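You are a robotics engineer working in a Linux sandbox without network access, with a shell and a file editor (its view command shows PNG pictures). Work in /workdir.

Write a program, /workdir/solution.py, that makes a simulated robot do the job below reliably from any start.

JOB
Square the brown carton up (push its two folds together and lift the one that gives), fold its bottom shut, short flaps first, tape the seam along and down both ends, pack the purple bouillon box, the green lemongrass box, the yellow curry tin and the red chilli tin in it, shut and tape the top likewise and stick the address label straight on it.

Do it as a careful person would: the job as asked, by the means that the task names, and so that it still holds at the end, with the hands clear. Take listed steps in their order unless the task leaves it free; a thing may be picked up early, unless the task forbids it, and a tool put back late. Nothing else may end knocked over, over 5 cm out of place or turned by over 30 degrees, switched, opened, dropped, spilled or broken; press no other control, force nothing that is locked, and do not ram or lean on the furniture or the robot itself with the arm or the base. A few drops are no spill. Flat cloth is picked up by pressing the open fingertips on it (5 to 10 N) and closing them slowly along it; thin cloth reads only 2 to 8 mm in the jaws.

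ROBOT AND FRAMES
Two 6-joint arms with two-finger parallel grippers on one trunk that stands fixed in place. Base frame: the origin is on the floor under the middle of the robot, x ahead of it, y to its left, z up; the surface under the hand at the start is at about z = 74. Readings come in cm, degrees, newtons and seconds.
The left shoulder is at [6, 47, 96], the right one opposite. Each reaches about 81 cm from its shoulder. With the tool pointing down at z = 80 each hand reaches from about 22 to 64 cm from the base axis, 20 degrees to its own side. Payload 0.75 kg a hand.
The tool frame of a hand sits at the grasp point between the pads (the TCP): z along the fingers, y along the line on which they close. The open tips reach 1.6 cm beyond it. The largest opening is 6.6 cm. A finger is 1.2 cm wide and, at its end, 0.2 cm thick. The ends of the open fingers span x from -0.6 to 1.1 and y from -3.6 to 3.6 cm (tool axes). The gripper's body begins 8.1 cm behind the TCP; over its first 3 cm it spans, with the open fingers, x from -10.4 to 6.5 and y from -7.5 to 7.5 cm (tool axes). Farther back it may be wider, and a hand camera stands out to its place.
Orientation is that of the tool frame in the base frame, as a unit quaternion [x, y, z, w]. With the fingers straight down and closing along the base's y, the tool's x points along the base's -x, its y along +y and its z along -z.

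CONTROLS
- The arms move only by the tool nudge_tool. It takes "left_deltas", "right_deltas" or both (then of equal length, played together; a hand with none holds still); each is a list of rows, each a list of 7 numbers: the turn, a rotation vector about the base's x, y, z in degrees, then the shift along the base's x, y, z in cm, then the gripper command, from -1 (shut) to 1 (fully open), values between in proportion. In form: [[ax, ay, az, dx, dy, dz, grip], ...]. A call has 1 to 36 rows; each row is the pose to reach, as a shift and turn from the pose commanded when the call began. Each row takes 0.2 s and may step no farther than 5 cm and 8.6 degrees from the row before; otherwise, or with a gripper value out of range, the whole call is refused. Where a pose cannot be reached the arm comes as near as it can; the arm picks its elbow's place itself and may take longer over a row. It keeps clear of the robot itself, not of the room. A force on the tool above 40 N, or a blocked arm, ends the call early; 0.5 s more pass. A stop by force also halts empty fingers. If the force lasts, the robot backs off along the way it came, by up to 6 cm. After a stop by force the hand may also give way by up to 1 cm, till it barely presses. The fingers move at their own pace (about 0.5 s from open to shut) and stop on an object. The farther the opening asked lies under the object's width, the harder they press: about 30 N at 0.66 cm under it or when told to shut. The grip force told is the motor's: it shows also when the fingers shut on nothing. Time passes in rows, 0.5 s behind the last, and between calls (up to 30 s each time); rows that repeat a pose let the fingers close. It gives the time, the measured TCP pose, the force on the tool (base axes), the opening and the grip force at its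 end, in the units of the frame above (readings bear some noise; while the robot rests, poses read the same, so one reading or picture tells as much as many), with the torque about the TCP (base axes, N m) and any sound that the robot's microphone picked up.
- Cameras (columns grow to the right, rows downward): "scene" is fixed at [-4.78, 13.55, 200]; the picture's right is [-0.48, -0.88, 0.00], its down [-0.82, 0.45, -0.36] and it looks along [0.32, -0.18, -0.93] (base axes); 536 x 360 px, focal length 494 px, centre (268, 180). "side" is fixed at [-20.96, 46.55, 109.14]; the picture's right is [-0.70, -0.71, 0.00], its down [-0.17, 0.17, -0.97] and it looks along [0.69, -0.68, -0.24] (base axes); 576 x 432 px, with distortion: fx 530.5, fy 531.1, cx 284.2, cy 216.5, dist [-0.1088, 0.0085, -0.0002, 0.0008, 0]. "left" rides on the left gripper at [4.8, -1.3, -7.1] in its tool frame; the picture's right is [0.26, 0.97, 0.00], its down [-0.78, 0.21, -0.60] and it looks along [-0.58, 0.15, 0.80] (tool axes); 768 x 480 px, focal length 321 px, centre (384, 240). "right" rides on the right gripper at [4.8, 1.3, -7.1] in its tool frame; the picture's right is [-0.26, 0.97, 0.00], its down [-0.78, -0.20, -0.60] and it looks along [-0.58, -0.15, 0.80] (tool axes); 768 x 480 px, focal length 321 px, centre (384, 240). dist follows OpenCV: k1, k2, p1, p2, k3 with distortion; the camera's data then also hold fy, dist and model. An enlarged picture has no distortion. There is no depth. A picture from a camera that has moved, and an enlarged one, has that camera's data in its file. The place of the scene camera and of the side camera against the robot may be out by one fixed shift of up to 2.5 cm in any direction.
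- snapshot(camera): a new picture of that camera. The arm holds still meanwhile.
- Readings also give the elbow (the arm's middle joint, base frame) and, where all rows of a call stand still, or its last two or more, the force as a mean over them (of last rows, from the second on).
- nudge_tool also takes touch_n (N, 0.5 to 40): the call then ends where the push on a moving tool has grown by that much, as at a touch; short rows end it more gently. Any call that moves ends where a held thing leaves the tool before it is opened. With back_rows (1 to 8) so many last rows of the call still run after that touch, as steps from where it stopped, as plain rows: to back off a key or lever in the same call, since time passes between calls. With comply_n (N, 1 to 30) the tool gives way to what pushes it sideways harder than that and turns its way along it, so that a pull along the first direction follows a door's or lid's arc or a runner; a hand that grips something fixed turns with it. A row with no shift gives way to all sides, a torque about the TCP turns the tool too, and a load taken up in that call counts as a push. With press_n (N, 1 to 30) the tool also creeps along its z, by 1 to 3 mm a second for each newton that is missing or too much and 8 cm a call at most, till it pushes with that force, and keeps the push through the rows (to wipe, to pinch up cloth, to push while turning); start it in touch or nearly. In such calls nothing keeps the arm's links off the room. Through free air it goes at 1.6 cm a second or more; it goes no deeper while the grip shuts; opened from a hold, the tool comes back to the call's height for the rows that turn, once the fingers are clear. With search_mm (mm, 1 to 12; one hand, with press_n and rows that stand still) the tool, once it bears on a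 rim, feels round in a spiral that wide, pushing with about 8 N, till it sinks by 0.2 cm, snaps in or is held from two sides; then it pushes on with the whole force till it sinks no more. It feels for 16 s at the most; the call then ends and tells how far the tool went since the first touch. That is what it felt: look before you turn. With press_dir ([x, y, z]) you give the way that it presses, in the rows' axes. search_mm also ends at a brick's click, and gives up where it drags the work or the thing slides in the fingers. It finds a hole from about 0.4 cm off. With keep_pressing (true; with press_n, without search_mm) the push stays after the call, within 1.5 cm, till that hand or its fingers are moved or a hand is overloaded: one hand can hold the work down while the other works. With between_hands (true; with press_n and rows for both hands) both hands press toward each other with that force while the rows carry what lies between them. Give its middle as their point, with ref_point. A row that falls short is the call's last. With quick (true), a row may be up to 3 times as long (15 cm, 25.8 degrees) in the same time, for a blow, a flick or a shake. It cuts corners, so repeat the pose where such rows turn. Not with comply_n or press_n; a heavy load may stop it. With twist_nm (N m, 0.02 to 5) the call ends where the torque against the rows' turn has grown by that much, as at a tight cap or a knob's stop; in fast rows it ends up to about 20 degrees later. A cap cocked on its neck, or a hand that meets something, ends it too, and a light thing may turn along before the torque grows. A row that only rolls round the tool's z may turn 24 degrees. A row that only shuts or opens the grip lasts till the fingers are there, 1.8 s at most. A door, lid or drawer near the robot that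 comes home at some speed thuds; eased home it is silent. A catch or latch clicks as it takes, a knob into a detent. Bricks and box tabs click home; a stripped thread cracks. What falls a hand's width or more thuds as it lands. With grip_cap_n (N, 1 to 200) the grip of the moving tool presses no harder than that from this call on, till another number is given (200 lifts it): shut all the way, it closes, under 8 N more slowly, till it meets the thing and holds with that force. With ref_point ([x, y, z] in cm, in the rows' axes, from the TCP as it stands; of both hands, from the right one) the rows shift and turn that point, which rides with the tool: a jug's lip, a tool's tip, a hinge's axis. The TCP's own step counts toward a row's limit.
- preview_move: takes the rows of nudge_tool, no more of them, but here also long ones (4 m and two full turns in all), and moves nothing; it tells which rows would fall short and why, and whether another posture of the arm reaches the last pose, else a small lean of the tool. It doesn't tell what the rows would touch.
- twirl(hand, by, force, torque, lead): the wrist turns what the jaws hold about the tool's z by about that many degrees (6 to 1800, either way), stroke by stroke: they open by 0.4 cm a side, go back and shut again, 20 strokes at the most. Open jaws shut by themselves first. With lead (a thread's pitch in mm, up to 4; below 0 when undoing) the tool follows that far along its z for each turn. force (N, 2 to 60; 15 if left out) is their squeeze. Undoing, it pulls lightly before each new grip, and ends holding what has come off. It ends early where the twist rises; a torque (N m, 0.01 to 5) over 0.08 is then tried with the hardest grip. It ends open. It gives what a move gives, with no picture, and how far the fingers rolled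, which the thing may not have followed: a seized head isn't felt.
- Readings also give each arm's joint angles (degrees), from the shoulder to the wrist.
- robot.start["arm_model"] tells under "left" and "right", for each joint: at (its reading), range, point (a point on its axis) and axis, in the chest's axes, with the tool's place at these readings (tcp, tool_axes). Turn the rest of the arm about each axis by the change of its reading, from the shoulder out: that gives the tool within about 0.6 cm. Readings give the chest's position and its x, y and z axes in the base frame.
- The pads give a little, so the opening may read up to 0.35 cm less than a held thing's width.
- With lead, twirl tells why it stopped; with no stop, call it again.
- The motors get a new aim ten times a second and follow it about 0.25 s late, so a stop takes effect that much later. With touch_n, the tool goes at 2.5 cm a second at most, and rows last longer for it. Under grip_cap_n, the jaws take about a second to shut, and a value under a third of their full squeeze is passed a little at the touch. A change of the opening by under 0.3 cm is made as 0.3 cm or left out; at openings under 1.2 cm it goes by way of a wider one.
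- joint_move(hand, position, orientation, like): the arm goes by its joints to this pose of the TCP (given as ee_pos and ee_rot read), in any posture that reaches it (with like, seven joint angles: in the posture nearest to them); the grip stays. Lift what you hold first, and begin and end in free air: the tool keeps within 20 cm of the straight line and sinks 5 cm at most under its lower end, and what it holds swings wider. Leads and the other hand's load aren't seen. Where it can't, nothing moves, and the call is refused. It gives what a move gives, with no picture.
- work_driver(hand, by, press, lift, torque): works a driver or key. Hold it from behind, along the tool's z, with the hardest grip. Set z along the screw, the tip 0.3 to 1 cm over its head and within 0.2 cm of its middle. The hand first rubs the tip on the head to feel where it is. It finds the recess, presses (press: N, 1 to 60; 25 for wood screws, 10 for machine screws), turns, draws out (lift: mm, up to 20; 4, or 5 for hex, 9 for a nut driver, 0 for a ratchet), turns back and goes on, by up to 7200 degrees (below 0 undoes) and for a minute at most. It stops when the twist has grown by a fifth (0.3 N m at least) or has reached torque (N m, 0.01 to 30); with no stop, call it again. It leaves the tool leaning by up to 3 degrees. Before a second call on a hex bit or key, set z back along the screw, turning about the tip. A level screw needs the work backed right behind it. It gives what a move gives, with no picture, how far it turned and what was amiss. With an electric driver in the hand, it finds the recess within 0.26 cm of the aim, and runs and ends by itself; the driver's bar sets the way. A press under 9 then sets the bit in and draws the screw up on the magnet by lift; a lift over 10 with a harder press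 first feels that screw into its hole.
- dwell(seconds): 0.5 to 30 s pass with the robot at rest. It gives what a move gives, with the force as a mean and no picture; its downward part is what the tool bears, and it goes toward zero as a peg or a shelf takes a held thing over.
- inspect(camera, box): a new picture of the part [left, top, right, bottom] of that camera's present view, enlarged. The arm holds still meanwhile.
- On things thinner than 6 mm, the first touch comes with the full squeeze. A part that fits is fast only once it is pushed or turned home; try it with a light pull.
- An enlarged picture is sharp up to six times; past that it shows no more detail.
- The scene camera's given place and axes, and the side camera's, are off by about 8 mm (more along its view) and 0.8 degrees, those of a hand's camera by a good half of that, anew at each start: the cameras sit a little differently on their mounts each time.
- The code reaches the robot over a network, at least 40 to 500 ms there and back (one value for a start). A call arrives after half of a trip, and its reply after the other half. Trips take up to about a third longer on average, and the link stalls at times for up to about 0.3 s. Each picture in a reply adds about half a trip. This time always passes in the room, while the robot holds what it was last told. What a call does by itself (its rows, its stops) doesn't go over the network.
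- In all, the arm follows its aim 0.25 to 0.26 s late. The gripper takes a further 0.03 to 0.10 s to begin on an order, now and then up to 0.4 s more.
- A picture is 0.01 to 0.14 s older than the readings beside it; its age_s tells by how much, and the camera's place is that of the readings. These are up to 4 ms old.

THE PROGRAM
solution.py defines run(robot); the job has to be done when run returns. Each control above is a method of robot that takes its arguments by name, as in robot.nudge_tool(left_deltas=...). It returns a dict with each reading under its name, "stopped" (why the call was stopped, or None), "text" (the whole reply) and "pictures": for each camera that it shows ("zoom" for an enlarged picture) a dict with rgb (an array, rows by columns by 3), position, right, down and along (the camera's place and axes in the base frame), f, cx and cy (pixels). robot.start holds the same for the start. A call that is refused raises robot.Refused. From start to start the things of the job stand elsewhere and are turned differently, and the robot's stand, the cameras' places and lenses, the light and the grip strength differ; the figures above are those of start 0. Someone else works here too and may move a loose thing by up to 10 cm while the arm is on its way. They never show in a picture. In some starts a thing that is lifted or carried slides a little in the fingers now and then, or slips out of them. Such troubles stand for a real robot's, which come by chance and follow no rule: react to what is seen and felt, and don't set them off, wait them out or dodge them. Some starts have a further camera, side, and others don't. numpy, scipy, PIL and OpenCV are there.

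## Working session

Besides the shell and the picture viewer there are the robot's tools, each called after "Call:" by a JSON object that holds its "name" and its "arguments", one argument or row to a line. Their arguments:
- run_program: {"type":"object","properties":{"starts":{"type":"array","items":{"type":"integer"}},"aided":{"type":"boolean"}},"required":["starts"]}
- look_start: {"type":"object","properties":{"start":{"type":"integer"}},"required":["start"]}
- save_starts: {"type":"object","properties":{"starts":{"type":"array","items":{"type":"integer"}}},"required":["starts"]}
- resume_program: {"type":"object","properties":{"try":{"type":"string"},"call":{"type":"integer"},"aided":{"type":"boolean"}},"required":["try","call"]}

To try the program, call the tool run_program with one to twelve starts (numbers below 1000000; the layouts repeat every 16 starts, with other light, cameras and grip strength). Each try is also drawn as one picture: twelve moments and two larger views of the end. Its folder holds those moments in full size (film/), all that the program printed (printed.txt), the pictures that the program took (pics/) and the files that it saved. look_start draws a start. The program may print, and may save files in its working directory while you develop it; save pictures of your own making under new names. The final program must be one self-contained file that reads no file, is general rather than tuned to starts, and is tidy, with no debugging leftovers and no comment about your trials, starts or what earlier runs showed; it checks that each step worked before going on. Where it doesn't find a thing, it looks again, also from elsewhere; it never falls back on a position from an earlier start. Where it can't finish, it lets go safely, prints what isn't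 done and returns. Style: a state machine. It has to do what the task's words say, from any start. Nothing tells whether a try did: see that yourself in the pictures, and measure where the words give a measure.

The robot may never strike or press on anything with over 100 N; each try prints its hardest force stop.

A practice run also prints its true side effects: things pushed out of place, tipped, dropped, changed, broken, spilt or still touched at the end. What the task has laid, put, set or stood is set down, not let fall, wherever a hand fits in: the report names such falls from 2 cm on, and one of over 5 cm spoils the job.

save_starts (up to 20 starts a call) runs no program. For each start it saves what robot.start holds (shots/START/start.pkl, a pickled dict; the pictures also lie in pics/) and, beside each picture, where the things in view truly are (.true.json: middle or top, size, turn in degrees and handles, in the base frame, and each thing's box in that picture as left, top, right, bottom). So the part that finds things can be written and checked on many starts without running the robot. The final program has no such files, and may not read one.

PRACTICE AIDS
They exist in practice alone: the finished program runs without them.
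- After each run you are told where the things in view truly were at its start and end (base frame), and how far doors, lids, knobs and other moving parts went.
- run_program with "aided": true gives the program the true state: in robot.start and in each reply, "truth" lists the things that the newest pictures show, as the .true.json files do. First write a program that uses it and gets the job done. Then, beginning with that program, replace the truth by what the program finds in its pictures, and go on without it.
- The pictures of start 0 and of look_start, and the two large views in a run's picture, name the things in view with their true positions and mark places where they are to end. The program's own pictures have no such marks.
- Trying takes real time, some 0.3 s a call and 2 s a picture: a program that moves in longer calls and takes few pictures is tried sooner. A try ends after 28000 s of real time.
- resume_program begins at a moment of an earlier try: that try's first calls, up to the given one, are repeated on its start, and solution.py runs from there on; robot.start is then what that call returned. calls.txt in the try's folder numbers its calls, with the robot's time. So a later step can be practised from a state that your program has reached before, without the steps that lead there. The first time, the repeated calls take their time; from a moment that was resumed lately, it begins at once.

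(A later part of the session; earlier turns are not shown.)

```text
truly, at the start (base frame, cm): brown carton middle [37.2, -6.5, 74.2], turned -88.0 degrees; purple bouillon box middle [46.4, 21.8, 75.6], turned 165.0 degrees; brown carton inside top [32.8, -6.7, 81.8], turned -88.0 degrees; green lemongrass box middle [31.7, 21.8, 75.7], turned -159.0 degrees; yellow curry tin middle [35.4, 10.9, 75.9], turned 41.0 degrees; red chilli tin middle [56.0, -1.8, 75.8], turned 156.0 degrees; address label middle [58.0, 18.8, 81.5], turned -80.0 degrees; brown carton left wall middle [37.1, -3.0, 74.8], turned to 2.0 degrees (shut 90.0, open 0.0); brown carton left bottom flap middle [28.6, -3.3, 74.8], turned to 0.0 degrees (shut 90.0, open 0.0); brown carton front bottom flap middle [28.3, -6.8, 74.2], turned to 0.0 degrees (shut 90.0, open 0.0); brown carton back wall middle [37.7, -21.5, 75.1], turned to 178.0 degrees (shut 90.0, open 0.0); brown carton back bottom flap middle [28.8, -21.8, 75.1], turned to 0.0 degrees (shut 90.0, open 0.0); brown carton left top flap middle [45.6, -2.8, 74.8], turned to 0.0 degrees (shut 90.0, open 0.0); brown carton front top flap middle [46.1, -6.3, 74.2], turned to 0.0 degrees (shut 90.0, open 0.0); brown carton back top flap middle [46.6, -21.2, 75.1], turned to 0.0 degrees (shut 90.0, open 0.0); blue toothpick holder middle [26.2, 38.5, 76.9], turned -90.0 degrees
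truly, at the end (base frame, cm): brown carton middle [46.5, -7.6, 79.2], turned -44.0 degrees; purple bouillon box middle [43.6, -10.9, 76.3], turned -43.0 degrees; brown carton inside top [41.1, -13.1, 74.8], turned -44.0 degrees; green lemongrass box middle [39.0, -16.1, 76.4], turned -44.0 degrees; yellow curry tin middle [45.4, -10.9, 79.8], turned -48.0 degrees; red chilli tin middle [39.2, -15.9, 79.9], turned -86.0 degrees; address label middle [43.8, -11.2, 84.5], turned -135.0 degrees; wooden leg middle [36.1, -69.4, 78.0], turned -90.0 degrees; wooden leg middle [36.1, -63.8, 78.0], turned -90.0 degrees; wooden leg middle [36.1, -75.0, 78.0], turned -90.0 degrees; wooden leg middle [36.1, -58.2, 78.0], turned -90.0 degrees; green dip pot middle [26.2, 62.2, 75.8], turned -90.0 degrees; thumb nut middle [29.1, -67.5, 74.6], turned -90.0 degrees; thumb nut middle [29.1, -61.9, 74.6], turned -90.0 degrees; snuffer lid middle [27.1, -75.4, 75.1], turned -90.0 degrees; broth cup lid middle [33.4, 58.0, 75.4], turned -90.0 degrees
truly, parts that move: brown carton left wall turns from 90 (shut) to 0 (open) degrees: 2 at the start, 2 to 135 on the way, 87.5 at the end; brown carton left bottom flap turns from 90 (shut) to 0 (open) degrees: 0 at the start, 0 to 151.8 on the way, 89.7 at the end; brown carton front bottom flap turns from 90 (shut) to 0 (open) degrees: 0 at the start, 0 to 90.4 on the way, 90 at the end; brown carton back wall turns from 90 (shut) to 0 (open) degrees: 178 at the start, 45 to 178 on the way, 92.5 at the end; brown carton back bottom flap turns from 90 (shut) to 0 (open) degrees: 0 at the start, -29.4 to 90.4 on the way, 90 at the end; brown carton left top flap turns from 90 (shut) to 0 (open) degrees: 0 at the start, 0 to 158.5 on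 the way, 93.8 at the end; brown carton front top flap turns from 90 (shut) to 0 (open) degrees: 0 at the start, -52.7 to 90.4 on the way, 90.4 at the end; brown carton back top flap turns from 90 (shut) to 0 (open) degrees: 0 at the start, -54.4 to 90.4 on the way, 90.3 at the end
pack: the green lemongrass box is not where it was
The carton is packed, taped and labelled.

start 181: the program ran to its end; ended at 1403 s after 786 calls; force stops 0; side effects: none; picture: runs/165_start181/film.png
truly, at the start (base frame, cm): brown carton middle [37.3, -12.5, 74.2], turned -80.0 degrees; purple bouillon box middle [39.0, 12.4, 75.6], turned 7.0 degrees; brown carton inside top [32.9, -13.3, 81.8], turned -80.0 degrees; green lemongrass box middle [26.5, 11.8, 75.7], turned 120.0 degrees; yellow curry tin middle [43.1, 4.2, 75.9], turned -90.0 degrees; red chilli tin middle [56.9, -12.1, 75.8], turned -135.0 degrees; address label middle [57.0, 12.3, 81.5], turned -114.0 degrees; brown carton back wall middle [39.9, -27.3, 75.1], turned to 178.0 degrees (shut 90.0, open 0.0); brown carton back bottom flap middle [31.2, -28.8, 75.1], turned to 0.0 degrees (shut 90.0, open 0.0); brown carton right wall middle [40.5, -30.7, 74.4], turned to 2.0 degrees (shut 90.0, open 0.0); brown carton right bottom flap middle [32.2, -32.2, 74.4], turned to -0.0 degrees (shut 90.0, open 0.0); brown carton front bottom flap middle [28.5, -14.1, 74.2], turned to 0.0 degrees (shut 90.0, open 0.0); brown carton back top flap middle [48.7, -25.7, 75.1], turned to 0.0 degrees (shut 90.0, open 0.0); brown carton left wall middle [36.7, -9.1, 74.8], turned to 2.0 degrees (shut 90.0, open 0.0); brown carton left bottom flap middle [28.3, -10.5, 74.8], turned to 0.0 degrees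 (shut 90.0, open 0.0); brown carton front top flap middle [46.0, -11.0, 74.2], turned to 0.0 degrees (shut 90.0, open 0.0)
truly, at the end (base frame, cm): brown carton middle [46.8, -9.0, 79.2], turned -47.0 degrees; purple bouillon box middle [44.3, -12.3, 76.3], turned -49.0 degrees; brown carton inside top [41.2, -14.2, 74.8], turned -47.0 degrees; green lemongrass box middle [38.6, -16.7, 76.4], turned -48.0 degrees; yellow curry tin middle [43.9, -11.0, 79.8], turned -12.0 degrees; red chilli tin middle [38.7, -16.5, 79.9], turned -1.0 degrees; address label middle [44.0, -12.3, 84.5], turned -137.0 degrees; wooden leg middle [36.1, -68.2, 78.0], turned -90.0 degrees; wooden leg middle [36.1, -79.4, 78.0], turned -90.0 degrees; wooden leg middle [36.1, -85.0, 78.0], turned -90.0 degrees; green dip pot middle [26.2, 52.2, 75.8], turned -90.0 degrees; steel drip dish middle [49.6, -68.5, 75.0], turned -90.0 degrees; broth cup lid middle [33.4, 48.0, 75.4], turned -90.0 degrees; thumb nut middle [35.6, -90.7, 74.6], turned -90.0 degrees; black support ring middle [50.1, -84.5, 74.5], turned -90.0 degrees; brass flame cover middle [28.1, -93.8, 74.9], turned -90.0 degrees
truly, parts that move: brown carton back wall turns from 90 (shut) to 0 (open) degrees: 178 at the start, 45 to 178 on the way, 92.5 at the end; brown carton back bottom flap turns from 90 (shut) to 0 (open) degrees: 0 at the start, -30.7 to 90.4 on the way, 90 at the end; brown carton right wall turns from 90 (shut) to 0 (open) degrees: 2 at the start, 2 to 88.7 on the way, 87.5 at the end; brown carton right bottom flap turns from 90 (shut) to 0 (open) degrees: -0 at the start, -0.1 to 156.5 on the way, 89.7 at the end; brown carton front bottom flap turns from 90 (shut) to 0 (open) degrees: 0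 at the start, -1 to 90.4 on the way, 90 at the end; brown carton back top flap turns from 90 (shut) to 0 (open) degrees: 0 at the start, -53 to 90.5 on the way, 90.3 at the end; brown carton left wall turns from 90 (shut) to 0 (open) degrees: 2 at the start, 2 to 135 on the way, 87.5 at the end; brown carton left bottom flap turns from 90 (shut) to 0 (open) degrees: 0 at the start, 0 to 156.9 on the way, 89.7 at the end
The carton is packed, taped and labelled.

start 183: the program ran to its end; ended at 581 s after 547 calls; force stops 0; side effects: none; picture: runs/165_start183/film.png
truly, at the start (base frame, cm): brown carton middle [49.2, -17.8, 74.2], turned -107.0 degrees; purple bouillon box middle [26.9, -7.8, 75.6], turned 107.0 degrees; brown carton inside top [45.0, -16.5, 81.8], turned -107.0 degrees; green lemongrass box middle [26.4, 12.0, 75.7], turned -57.0 degrees; yellow curry tin middle [42.3, 2.2, 75.9], turned -106.0 degrees; red chilli tin middle [44.3, 13.0, 75.8], turned 22.0 degrees; address label middle [55.7, 8.0, 81.5], turned -66.0 degrees; brown carton back wall middle [44.8, -32.1, 75.1], turned to 178.0 degrees (shut 90.0, open 0.0); brown carton back bottom flap middle [36.3, -29.5, 75.1], turned to 0.0 degrees (shut 90.0, open 0.0); brown carton right bottom flap middle [35.6, -32.9, 74.4], turned to -0.0 degrees (shut 90.0, open 0.0); brown carton back top flap middle [53.3, -34.7, 75.1], turned to 0.0 degrees (shut 90.0, open 0.0); brown carton front bottom flap middle [40.8, -15.1, 74.2], turned to 0.0 degrees (shut 90.0, open 0.0); brown carton left wall middle [50.3, -14.4, 74.8], turned to 2.0 degrees (shut 90.0, open 0.0); brown carton left bottom flap middle [42.2, -11.9, 74.8], turned to 0.0 degrees (shut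 90.0, open 0.0); red tape gun middle [41.7, -51.1, 76.9], turned -4.0 degrees; brown carton front top flap middle [57.7, -20.4, 74.2], turned to 0.0 degrees (shut 90.0, open 0.0)
truly, at the end (base frame, cm): brown carton middle [49.8, -14.6, 74.2], turned -104.0 degrees; purple bouillon box middle [27.5, -0.1, 75.6], turned -150.0 degrees; brown carton inside top [45.5, -13.5, 81.8], turned -104.0 degrees; green lemongrass box middle [26.4, 12.0, 75.7], turned -57.0 degrees; yellow curry tin middle [43.7, 4.4, 75.9], turned 13.0 degrees; red chilli tin middle [44.3, 13.0, 75.8], turned 22.0 degrees; address label middle [55.7, 8.0, 81.5], turned -66.0 degrees; wooden leg middle [36.1, -68.2, 78.0], turned -90.0 degrees; wooden leg middle [36.1, -73.8, 78.0], turned -90.0 degrees; wooden leg middle [36.1, -79.4, 78.0], turned -90.0 degrees; thumb nut middle [29.1, -66.3, 74.6], turned -90.0 degrees; thumb nut middle [29.1, -71.9, 74.6], turned -90.0 degrees; wooden leg middle [36.1, -85.0, 78.0], turned -90.0 degrees; thumb nut middle [29.1, -77.5, 74.6], turned -90.0 degrees; green dip pot middle [26.2, 52.2, 75.8], turned -90.0 degrees; snuffer lid middle [27.1, -85.4, 75.1], turned -90.0 degrees
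truly, parts that move: brown carton back wall turns from 90 (shut) to 0 (open) degrees: 178 at the start, 178 to 178 on the way, 178 at the end; brown carton back bottom flap turns from 90 (shut) to 0 (open) degrees: 0 at the start, 0 to 0 on the way, 0 at the end; brown carton right bottom flap turns from 90 (shut) to 0 (open) degrees: -0 at the start, -0 to -0 on the way, -0 at the end; brown carton back top flap turns from 90 (shut) to 0 (open) degrees: 0 at the start, 0 to 0 on the way, 0 at the end; brown carton front bottom flap turns from 90 (shut) to 0 (open) degrees: 0 at the start, 0 to 0 on the way, 0 at the end; brown carton left wall turns from 90 (shut) to 0 (open) degrees: 2 at the start, 2 to 2 on the way, 2 at the end; brown carton left bottom flap turns from 90 (shut) to 0 (open) degrees: 0 at the start, 0 to 0 on the way, 0 at the end; brown carton front top flap turns from 90 (shut) to 0 (open) degrees: 0 at the start, 0 to 0 on the way, 0 at the end
make_room: the yellow curry tin is not where it was
Not done: square the carton, fold its bottom, tape its bottom, pack the goods, fold its top, tape its top, stick the label on.

start 184: the program ran to its end; ended at 1262 s after 740 calls; force stops 0; side effects: none; picture: runs/165_start184/film.png
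truly, at the start (base frame, cm): brown carton middle [43.1, -2.4, 74.2], turned -76.0 degrees; purple bouillon box middle [36.5, 14.4, 75.6], turned 177.0 degrees; brown carton inside top [38.8, -3.4, 81.8], turned -76.0 degrees; green lemongrass box middle [39.8, 23.9, 75.7], turned 159.0 degrees; yellow curry tin middle [52.4, 16.5, 75.9], turned -108.0 degrees; red chilli tin middle [52.5, 27.1, 75.8], turned 156.0 degrees; address label middle [62.8, 21.5, 81.5], turned -105.0 degrees; brown carton left bottom flap middle [34.1, -1.0, 74.8], turned to 0.0 degrees (shut 90.0, open 0.0); brown carton front bottom flap middle [34.5, -4.5, 74.2], turned to 0.0 degrees (shut 90.0, open 0.0); brown carton left wall middle [42.3, 1.0, 74.8], turned to 2.0 degrees (shut 90.0, open 0.0); brown carton back bottom flap middle [38.0, -19.0, 75.1], turned to 0.0 degrees (shut 90.0, open 0.0); brown carton back wall middle [46.6, -17.0, 75.1], turned to 178.0 degrees (shut 90.0, open 0.0); brown carton left top flap middle [50.6, 3.0, 74.8], turned to 0.0 degrees (shut 90.0, open 0.0); brown carton front top flap middle [51.8, -0.3, 74.2], turned to 0.0 degrees (shut 90.0, open 0.0); blue toothpick holder middle [36.2, 43.5, 76.9], turned -90.0 degrees; brown carton back top flap middle [55.3, -14.9, 75.1], turned to 0.0 degrees (shut 90.0, open 0.0)
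truly, at the end (base frame, cm): brown carton middle [47.2, -8.9, 79.2], turned -46.0 degrees; purple bouillon box middle [44.5, -11.0, 76.3], turned 137.0 degrees; brown carton inside top [41.7, -14.2, 74.8], turned -46.0 degrees; green lemongrass box middle [39.5, -16.6, 76.4], turned 133.0 degrees; yellow curry tin middle [44.9, -10.6, 79.8], turned -31.0 degrees; red chilli tin middle [39.4, -16.8, 79.9], turned 52.0 degrees; address label middle [44.4, -12.8, 84.5], turned -135.0 degrees; green dip pot middle [36.2, 67.2, 75.8], turned -90.0 degrees; wooden leg middle [46.1, -70.0, 78.0], turned -90.0 degrees; wooden leg middle [46.1, -64.4, 78.0], turned -90.0 degrees; snuffer lid middle [37.1, -70.4, 75.1], turned -90.0 degrees; yellow dip pot middle [36.2, 58.5, 75.8], turned -90.0 degrees; thumb nut middle [39.1, -62.5, 74.6], turned -90.0 degrees; brass flame cover middle [38.1, -78.8, 74.9], turned -90.0 degrees; wooden leg middle [46.1, -58.8, 78.0], turned -90.0 degrees; broth cup lid middle [43.4, 63.0, 75.4], turned -90.0 degrees
truly, parts that move: brown carton left bottom flap turns from 90 (shut) to 0 (open) degrees: 0 at the start, 0 to 154.9 on the way, 89.7 at the end; brown carton front bottom flap turns from 90 (shut) to 0 (open) degrees: 0 at the start, -0.5 to 90.4 on the way, 90 at the end; brown carton left wall turns from 90 (shut) to 0 (open) degrees: 2 at the start, 2 to 135 on the way, 87.5 at the end; brown carton back bottom flap turns from 90 (shut) to 0 (open) degrees: 0 at the start, -26.2 to 90.5 on the way, 90 at the end; brown carton back wall turns from 90 (shut) to 0 (open) degrees: 178 at the start, 45 to 178 on the way, 92.5 at the end; brown carton left top flap turns from 90 (shut) to 0 (open) degrees: 0 at the start, 0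 to 155.1 on the way, 92.4 at the end; brown carton front top flap turns from 90 (shut) to 0 (open) degrees: 0 at the start, -53 to 90.4 on the way, 90.4 at the end; brown carton back top flap turns from 90 (shut) to 0 (open) degrees: 0 at the start, -54.2 to 90.4 on the way, 90.3 at the end
pack: the green lemongrass box is not where it was
The carton is packed, taped and labelled.

start 185: the program ran to its end; ended at 1032 s after 605 calls; force stops 0; side effects: none; picture: runs/165_start185/film.png
truly, at the start (base frame, cm): purple bouillon box middle [27.0, -9.3, 75.6], turned -124.0 degrees; brown carton inside top [43.9, -11.6, 81.8], turned -102.0 degrees; green lemongrass box middle [29.4, 8.9, 75.7], turned 153.0 degrees; yellow curry tin middle [44.8, 7.2, 75.9], turned -115.0 degrees; red chilli tin middle [36.9, 17.5, 75.8], turned 82.0 degrees; address label middle [56.7, 9.0, 81.5], turned -103.0 degrees; brown carton back bottom flap middle [36.5, -25.3, 75.1], turned to 0.0 degrees (shut 90.0, open 0.0); brown carton front bottom flap middle [39.6, -10.6, 74.2], turned to 0.0 degrees (shut 90.0, open 0.0); brown carton left bottom flap middle [40.7, -7.3, 74.8], turned to 0.0 degrees (shut 90.0, open 0.0); brown carton back wall middle [45.2, -27.2, 75.1], turned to 178.0 degrees (shut 90.0, open 0.0); brown carton right bottom flap middle [36.1, -28.8, 74.4], turned to -0.0 degrees (shut 90.0, open 0.0); brown carton left wall middle [49.0, -9.1, 74.8], turned to 2.0 degrees (shut 90.0, open 0.0); blue toothpick holder middle [26.2, 28.5, 76.9], turned -90.0 degrees; brown carton right wall middle [44.4, -30.6, 74.4], turned to 2.0 degrees (shut 90.0, open 0.0); black pepper shaker middle [33.4, 31.5, 76.8], turned -90.0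 degrees; brown carton back top flap middle [53.9, -29.0, 75.1], turned to 0.0 degrees (shut 90.0, open 0.0)
truly, at the end (base frame, cm): brown carton middle [45.2, -9.5, 79.2], turned -48.0 degrees; purple bouillon box middle [41.3, -12.7, 76.4], turned 133.0 degrees; brown carton inside top [39.5, -14.6, 74.8], turned -48.0 degrees; green lemongrass box middle [21.9, 12.7, 75.7], turned 107.0 degrees; yellow curry tin middle [44.8, 7.2, 75.9], turned -115.0 degrees; red chilli tin middle [36.9, 17.5, 75.8], turned 82.0 degrees; address label middle [56.7, 9.0, 81.5], turned -103.0 degrees; wooden leg middle [36.1, -68.2, 78.0], turned -90.0 degrees; wooden leg middle [36.1, -73.8, 78.0], turned -90.0 degrees; wooden leg middle [36.1, -79.4, 78.0], turned -90.0 degrees; thumb nut middle [29.1, -66.3, 74.6], turned -90.0 degrees; thumb nut middle [29.1, -71.9, 74.6], turned -90.0 degrees; wooden leg middle [36.1, -85.0, 78.0], turned -90.0 degrees; green dip pot middle [26.2, 52.2, 75.8], turned -90.0 degrees; steel drip dish middle [49.6, -68.5, 75.0], turned -90.0 degrees; broth cup lid middle [33.4, 48.0, 75.4], turned -90.0 degrees
truly, parts that move: brown carton back bottom flap turns from 90 (shut) to 0 (open) degrees: 0 at the start, -26.6 to 90.5 on the way, 90.4 at the end; brown carton front bottom flap turns from 90 (shut) to 0 (open) degrees: 0 at the start, -0.3 to 90.4 on the way, 90.2 at the end; brown carton left bottom flap turns from 90 (shut) to 0 (open) degrees: 0 at the start, 0 to 155.5 on the way, 90.1 at the end; brown carton back wall turns from 90 (shut) to 0 (open) degrees: 178 at the start, 45 to 178 on the way, 92.6 at the end; brown carton right bottom flap turns from 90 (shut) to 0 (open) degrees: -0 at the start, -0 to 158.6 on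 the way, 91.1 at the end; brown carton left wall turns from 90 (shut) to 0 (open) degrees: 2 at the start, 2 to 135 on the way, 87.4 at the end; brown carton right wall turns from 90 (shut) to 0 (open) degrees: 2 at the start, 2 to 135 on the way, 87.4 at the end; brown carton back top flap turns from 90 (shut) to 0 (open) degrees: 0 at the start, -53.6 to 6.8 on the way, -24.4 at the end
make_room: the purple bouillon box is not where it was
pack: the green lemongrass box is not where it was
pack: no way to get at the green lemongrass box
pack: stopped in row 4 (left hand): the held thing left the tool; the commanded pose is now the measured one
while letting go: lost the green lemongrass box
while letting go: lost the green lemongrass box
pack: stopped in row 4 (left hand): the held thing left the tool; the commanded pose is now the measured one
while letting go: lost the green lemongrass box
while letting go: lost the green lemongrass box
pack: the green lemongrass box is not where it was
pack: stopped in row 3 (left hand): the held thing left the tool; the commanded pose is now the measured one
while letting go: lost the green lemongrass box
while letting go: lost the green lemongrass box
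pack: no way to get at the green lemongrass box
Not done: pack the goods, fold its top, tape its top, stick the label on.

start 189: the program ran to its end; ended at 1282 s after 912 calls; force stops 0; side effects: none; picture: runs/165_start189/film.png
truly, at the start (base frame, cm): purple bouillon box middle [33.8, -0.9, 75.6], turned 157.0 degrees; brown carton inside top [38.3, -24.2, 81.8], turned -82.0 degrees; green lemongrass box middle [32.9, 10.7, 75.7], turned -48.0 degrees; yellow curry tin middle [44.5, -6.1, 75.9], turned -116.0 degrees; red chilli tin middle [52.9, 10.4, 75.8], turned -53.0 degrees; address label middle [61.4, 6.8, 81.5], turned -93.0 degrees; brown carton left bottom flap middle [33.8, -21.4, 74.8], turned to 0.0 degrees (shut 90.0, open 0.0); brown carton front bottom flap middle [33.9, -24.9, 74.2], turned to 0.0 degrees (shut 90.0, open 0.0); green dip pot middle [31.2, 47.2, 75.8], turned -90.0 degrees; brown carton left wall middle [42.2, -20.1, 74.8], turned to 2.0 degrees (shut 90.0, open 0.0); brown carton back bottom flap middle [36.1, -39.7, 75.1], turned to 0.0 degrees (shut 90.0, open 0.0); broth cup lid middle [38.4, 43.0, 75.4], turned -90.0 degrees; brown carton back wall middle [44.9, -38.4, 75.1], turned to 178.0 degrees (shut 90.0, open 0.0); brown carton left top flap middle [50.6, -18.9, 74.8], turned to 0.0 degrees (shut 90.0, open 0.0); brown carton front top flap middle [51.5, -22.3, 74.2], turned to 0.0 degrees (shut 90.0, open 0.0); brown carton right bottom flap middle [37.0, -43.1, 74.4], turned to -0.0 degrees (shut 90.0, open 0.0)
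truly, at the end (base frame, cm): brown carton middle [46.1, -8.6, 79.2], turned -41.0 degrees; purple bouillon box middle [44.4, -11.8, 76.3], turned 136.0 degrees; brown carton inside top [41.1, -14.4, 74.8], turned -41.0 degrees; green lemongrass box middle [39.4, -17.3, 76.4], turned -40.0 degrees; yellow curry tin middle [44.1, -10.7, 79.8], turned 48.0 degrees; red chilli tin middle [39.4, -17.2, 79.9], turned -158.0 degrees; address label middle [43.9, -13.2, 84.5], turned -131.0 degrees; wooden leg middle [41.1, -73.2, 78.0], turned -90.0 degrees; wooden leg middle [41.1, -78.8, 78.0], turned -90.0 degrees; thumb nut middle [34.1, -71.3, 74.6], turned -90.0 degrees; thumb nut middle [34.1, -76.9, 74.6], turned -90.0 degrees; wooden leg middle [41.1, -84.4, 78.0], turned -90.0 degrees; thumb nut middle [34.1, -82.5, 74.6], turned -90.0 degrees; wooden leg middle [41.1, -90.0, 78.0], turned -90.0 degrees; green dip pot middle [31.2, 47.2, 75.8], turned -90.0 degrees; snuffer lid middle [32.1, -90.4, 75.1], turned -90.0 degrees
truly, parts that move: brown carton left bottom flap turns from 90 (shut) to 0 (open) degrees: 0 at the start, 0 to 149.7 on the way, 89.7 at the end; brown carton front bottom flap turns from 90 (shut) to 0 (open) degrees: 0 at the start, -1.5 to 90.3 on the way, 90 at the end; brown carton left wall turns from 90 (shut) to 0 (open) degrees: 2 at the start, 2 to 135 on the way, 87.5 at the end; brown carton back bottom flap turns from 90 (shut) to 0 (open) degrees: 0 at the start, -23.6 to 90.4 on the way, 90 at the end; brown carton back wall turns from 90 (shut) to 0 (open) degrees: 178 at the start, 45 to 178 on the way, 92.5 at the end; brown carton left top flap turns from 90 (shut) to 0 (open) degrees: 0 at the start, 0 to 153.9 on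 the way, 90.2 at the end; brown carton front top flap turns from 90 (shut) to 0 (open) degrees: 0 at the start, -52.9 to 90.4 on the way, 90.3 at the end; brown carton right bottom flap turns from 90 (shut) to 0 (open) degrees: -0 at the start, -0.1 to 155.5 on the way, 89.7 at the end
stand_up: the finger did not get under the flap
The carton is packed, taped and labelled.
```

```bash
cd /workdir && wc -l src/*.py && grep '^!!\|^==' runs/165_start175/log.txt | head -60
```

```text
   165 src/p1_geometry.py
   346 src/p2_arms.py
   277 src/p3_vision.py
   297 src/p4_things.py
   268 src/p5_bench.py
  1005 src/p6_job.py
  2358 total
== survey at call None t 0 cpu 1
== calibrate at call 2 t 6 cpu 1
== take_stock at call 65 t 94 cpu 5
== make_room at call 65 t 94 cpu 5
== make_room at call 91 t 116 cpu 6
== stand_up at call 91 t 116 cpu 7
== square at call 127 t 173 cpu 7
== short_flaps at call 148 t 230 cpu 8
!! short_flaps: stopped in row 1 (right hand): the arm was blocked; the commanded pose is now the measured one
== short_flaps at call 158 t 240 cpu 8
!! short_flaps: stopped in row 1 (right hand): the arm was blocked; the commanded pose is now the measured one
== short_flaps at call 167 t 250 cpu 8
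!! short_flaps: stopped in row 1 (right hand): the arm was blocked; the commanded pose is now the measured one
== short_flaps at call 176 t 260 cpu 8
!! short_flaps: stopped in row 1 (right hand): the arm was blocked; the commanded pose is now the measured one
== short_flaps at call 185 t 270 cpu 9
!! short_flaps: stopped in row 1 (right hand): the arm was blocked; the commanded pose is now the measured one
== short_flaps at call 194 t 280 cpu 9
!! short_flaps: stopped in row 1 (right hand): the arm was blocked; the commanded pose is now the measured one
!! while letting go: stopped in row 2 (right hand): the arm was blocked; the commanded pose is now the measured one
!! Not done: fold its bottom, tape its bottom, pack the goods, fold its top, tape its top, stick the label on.
```

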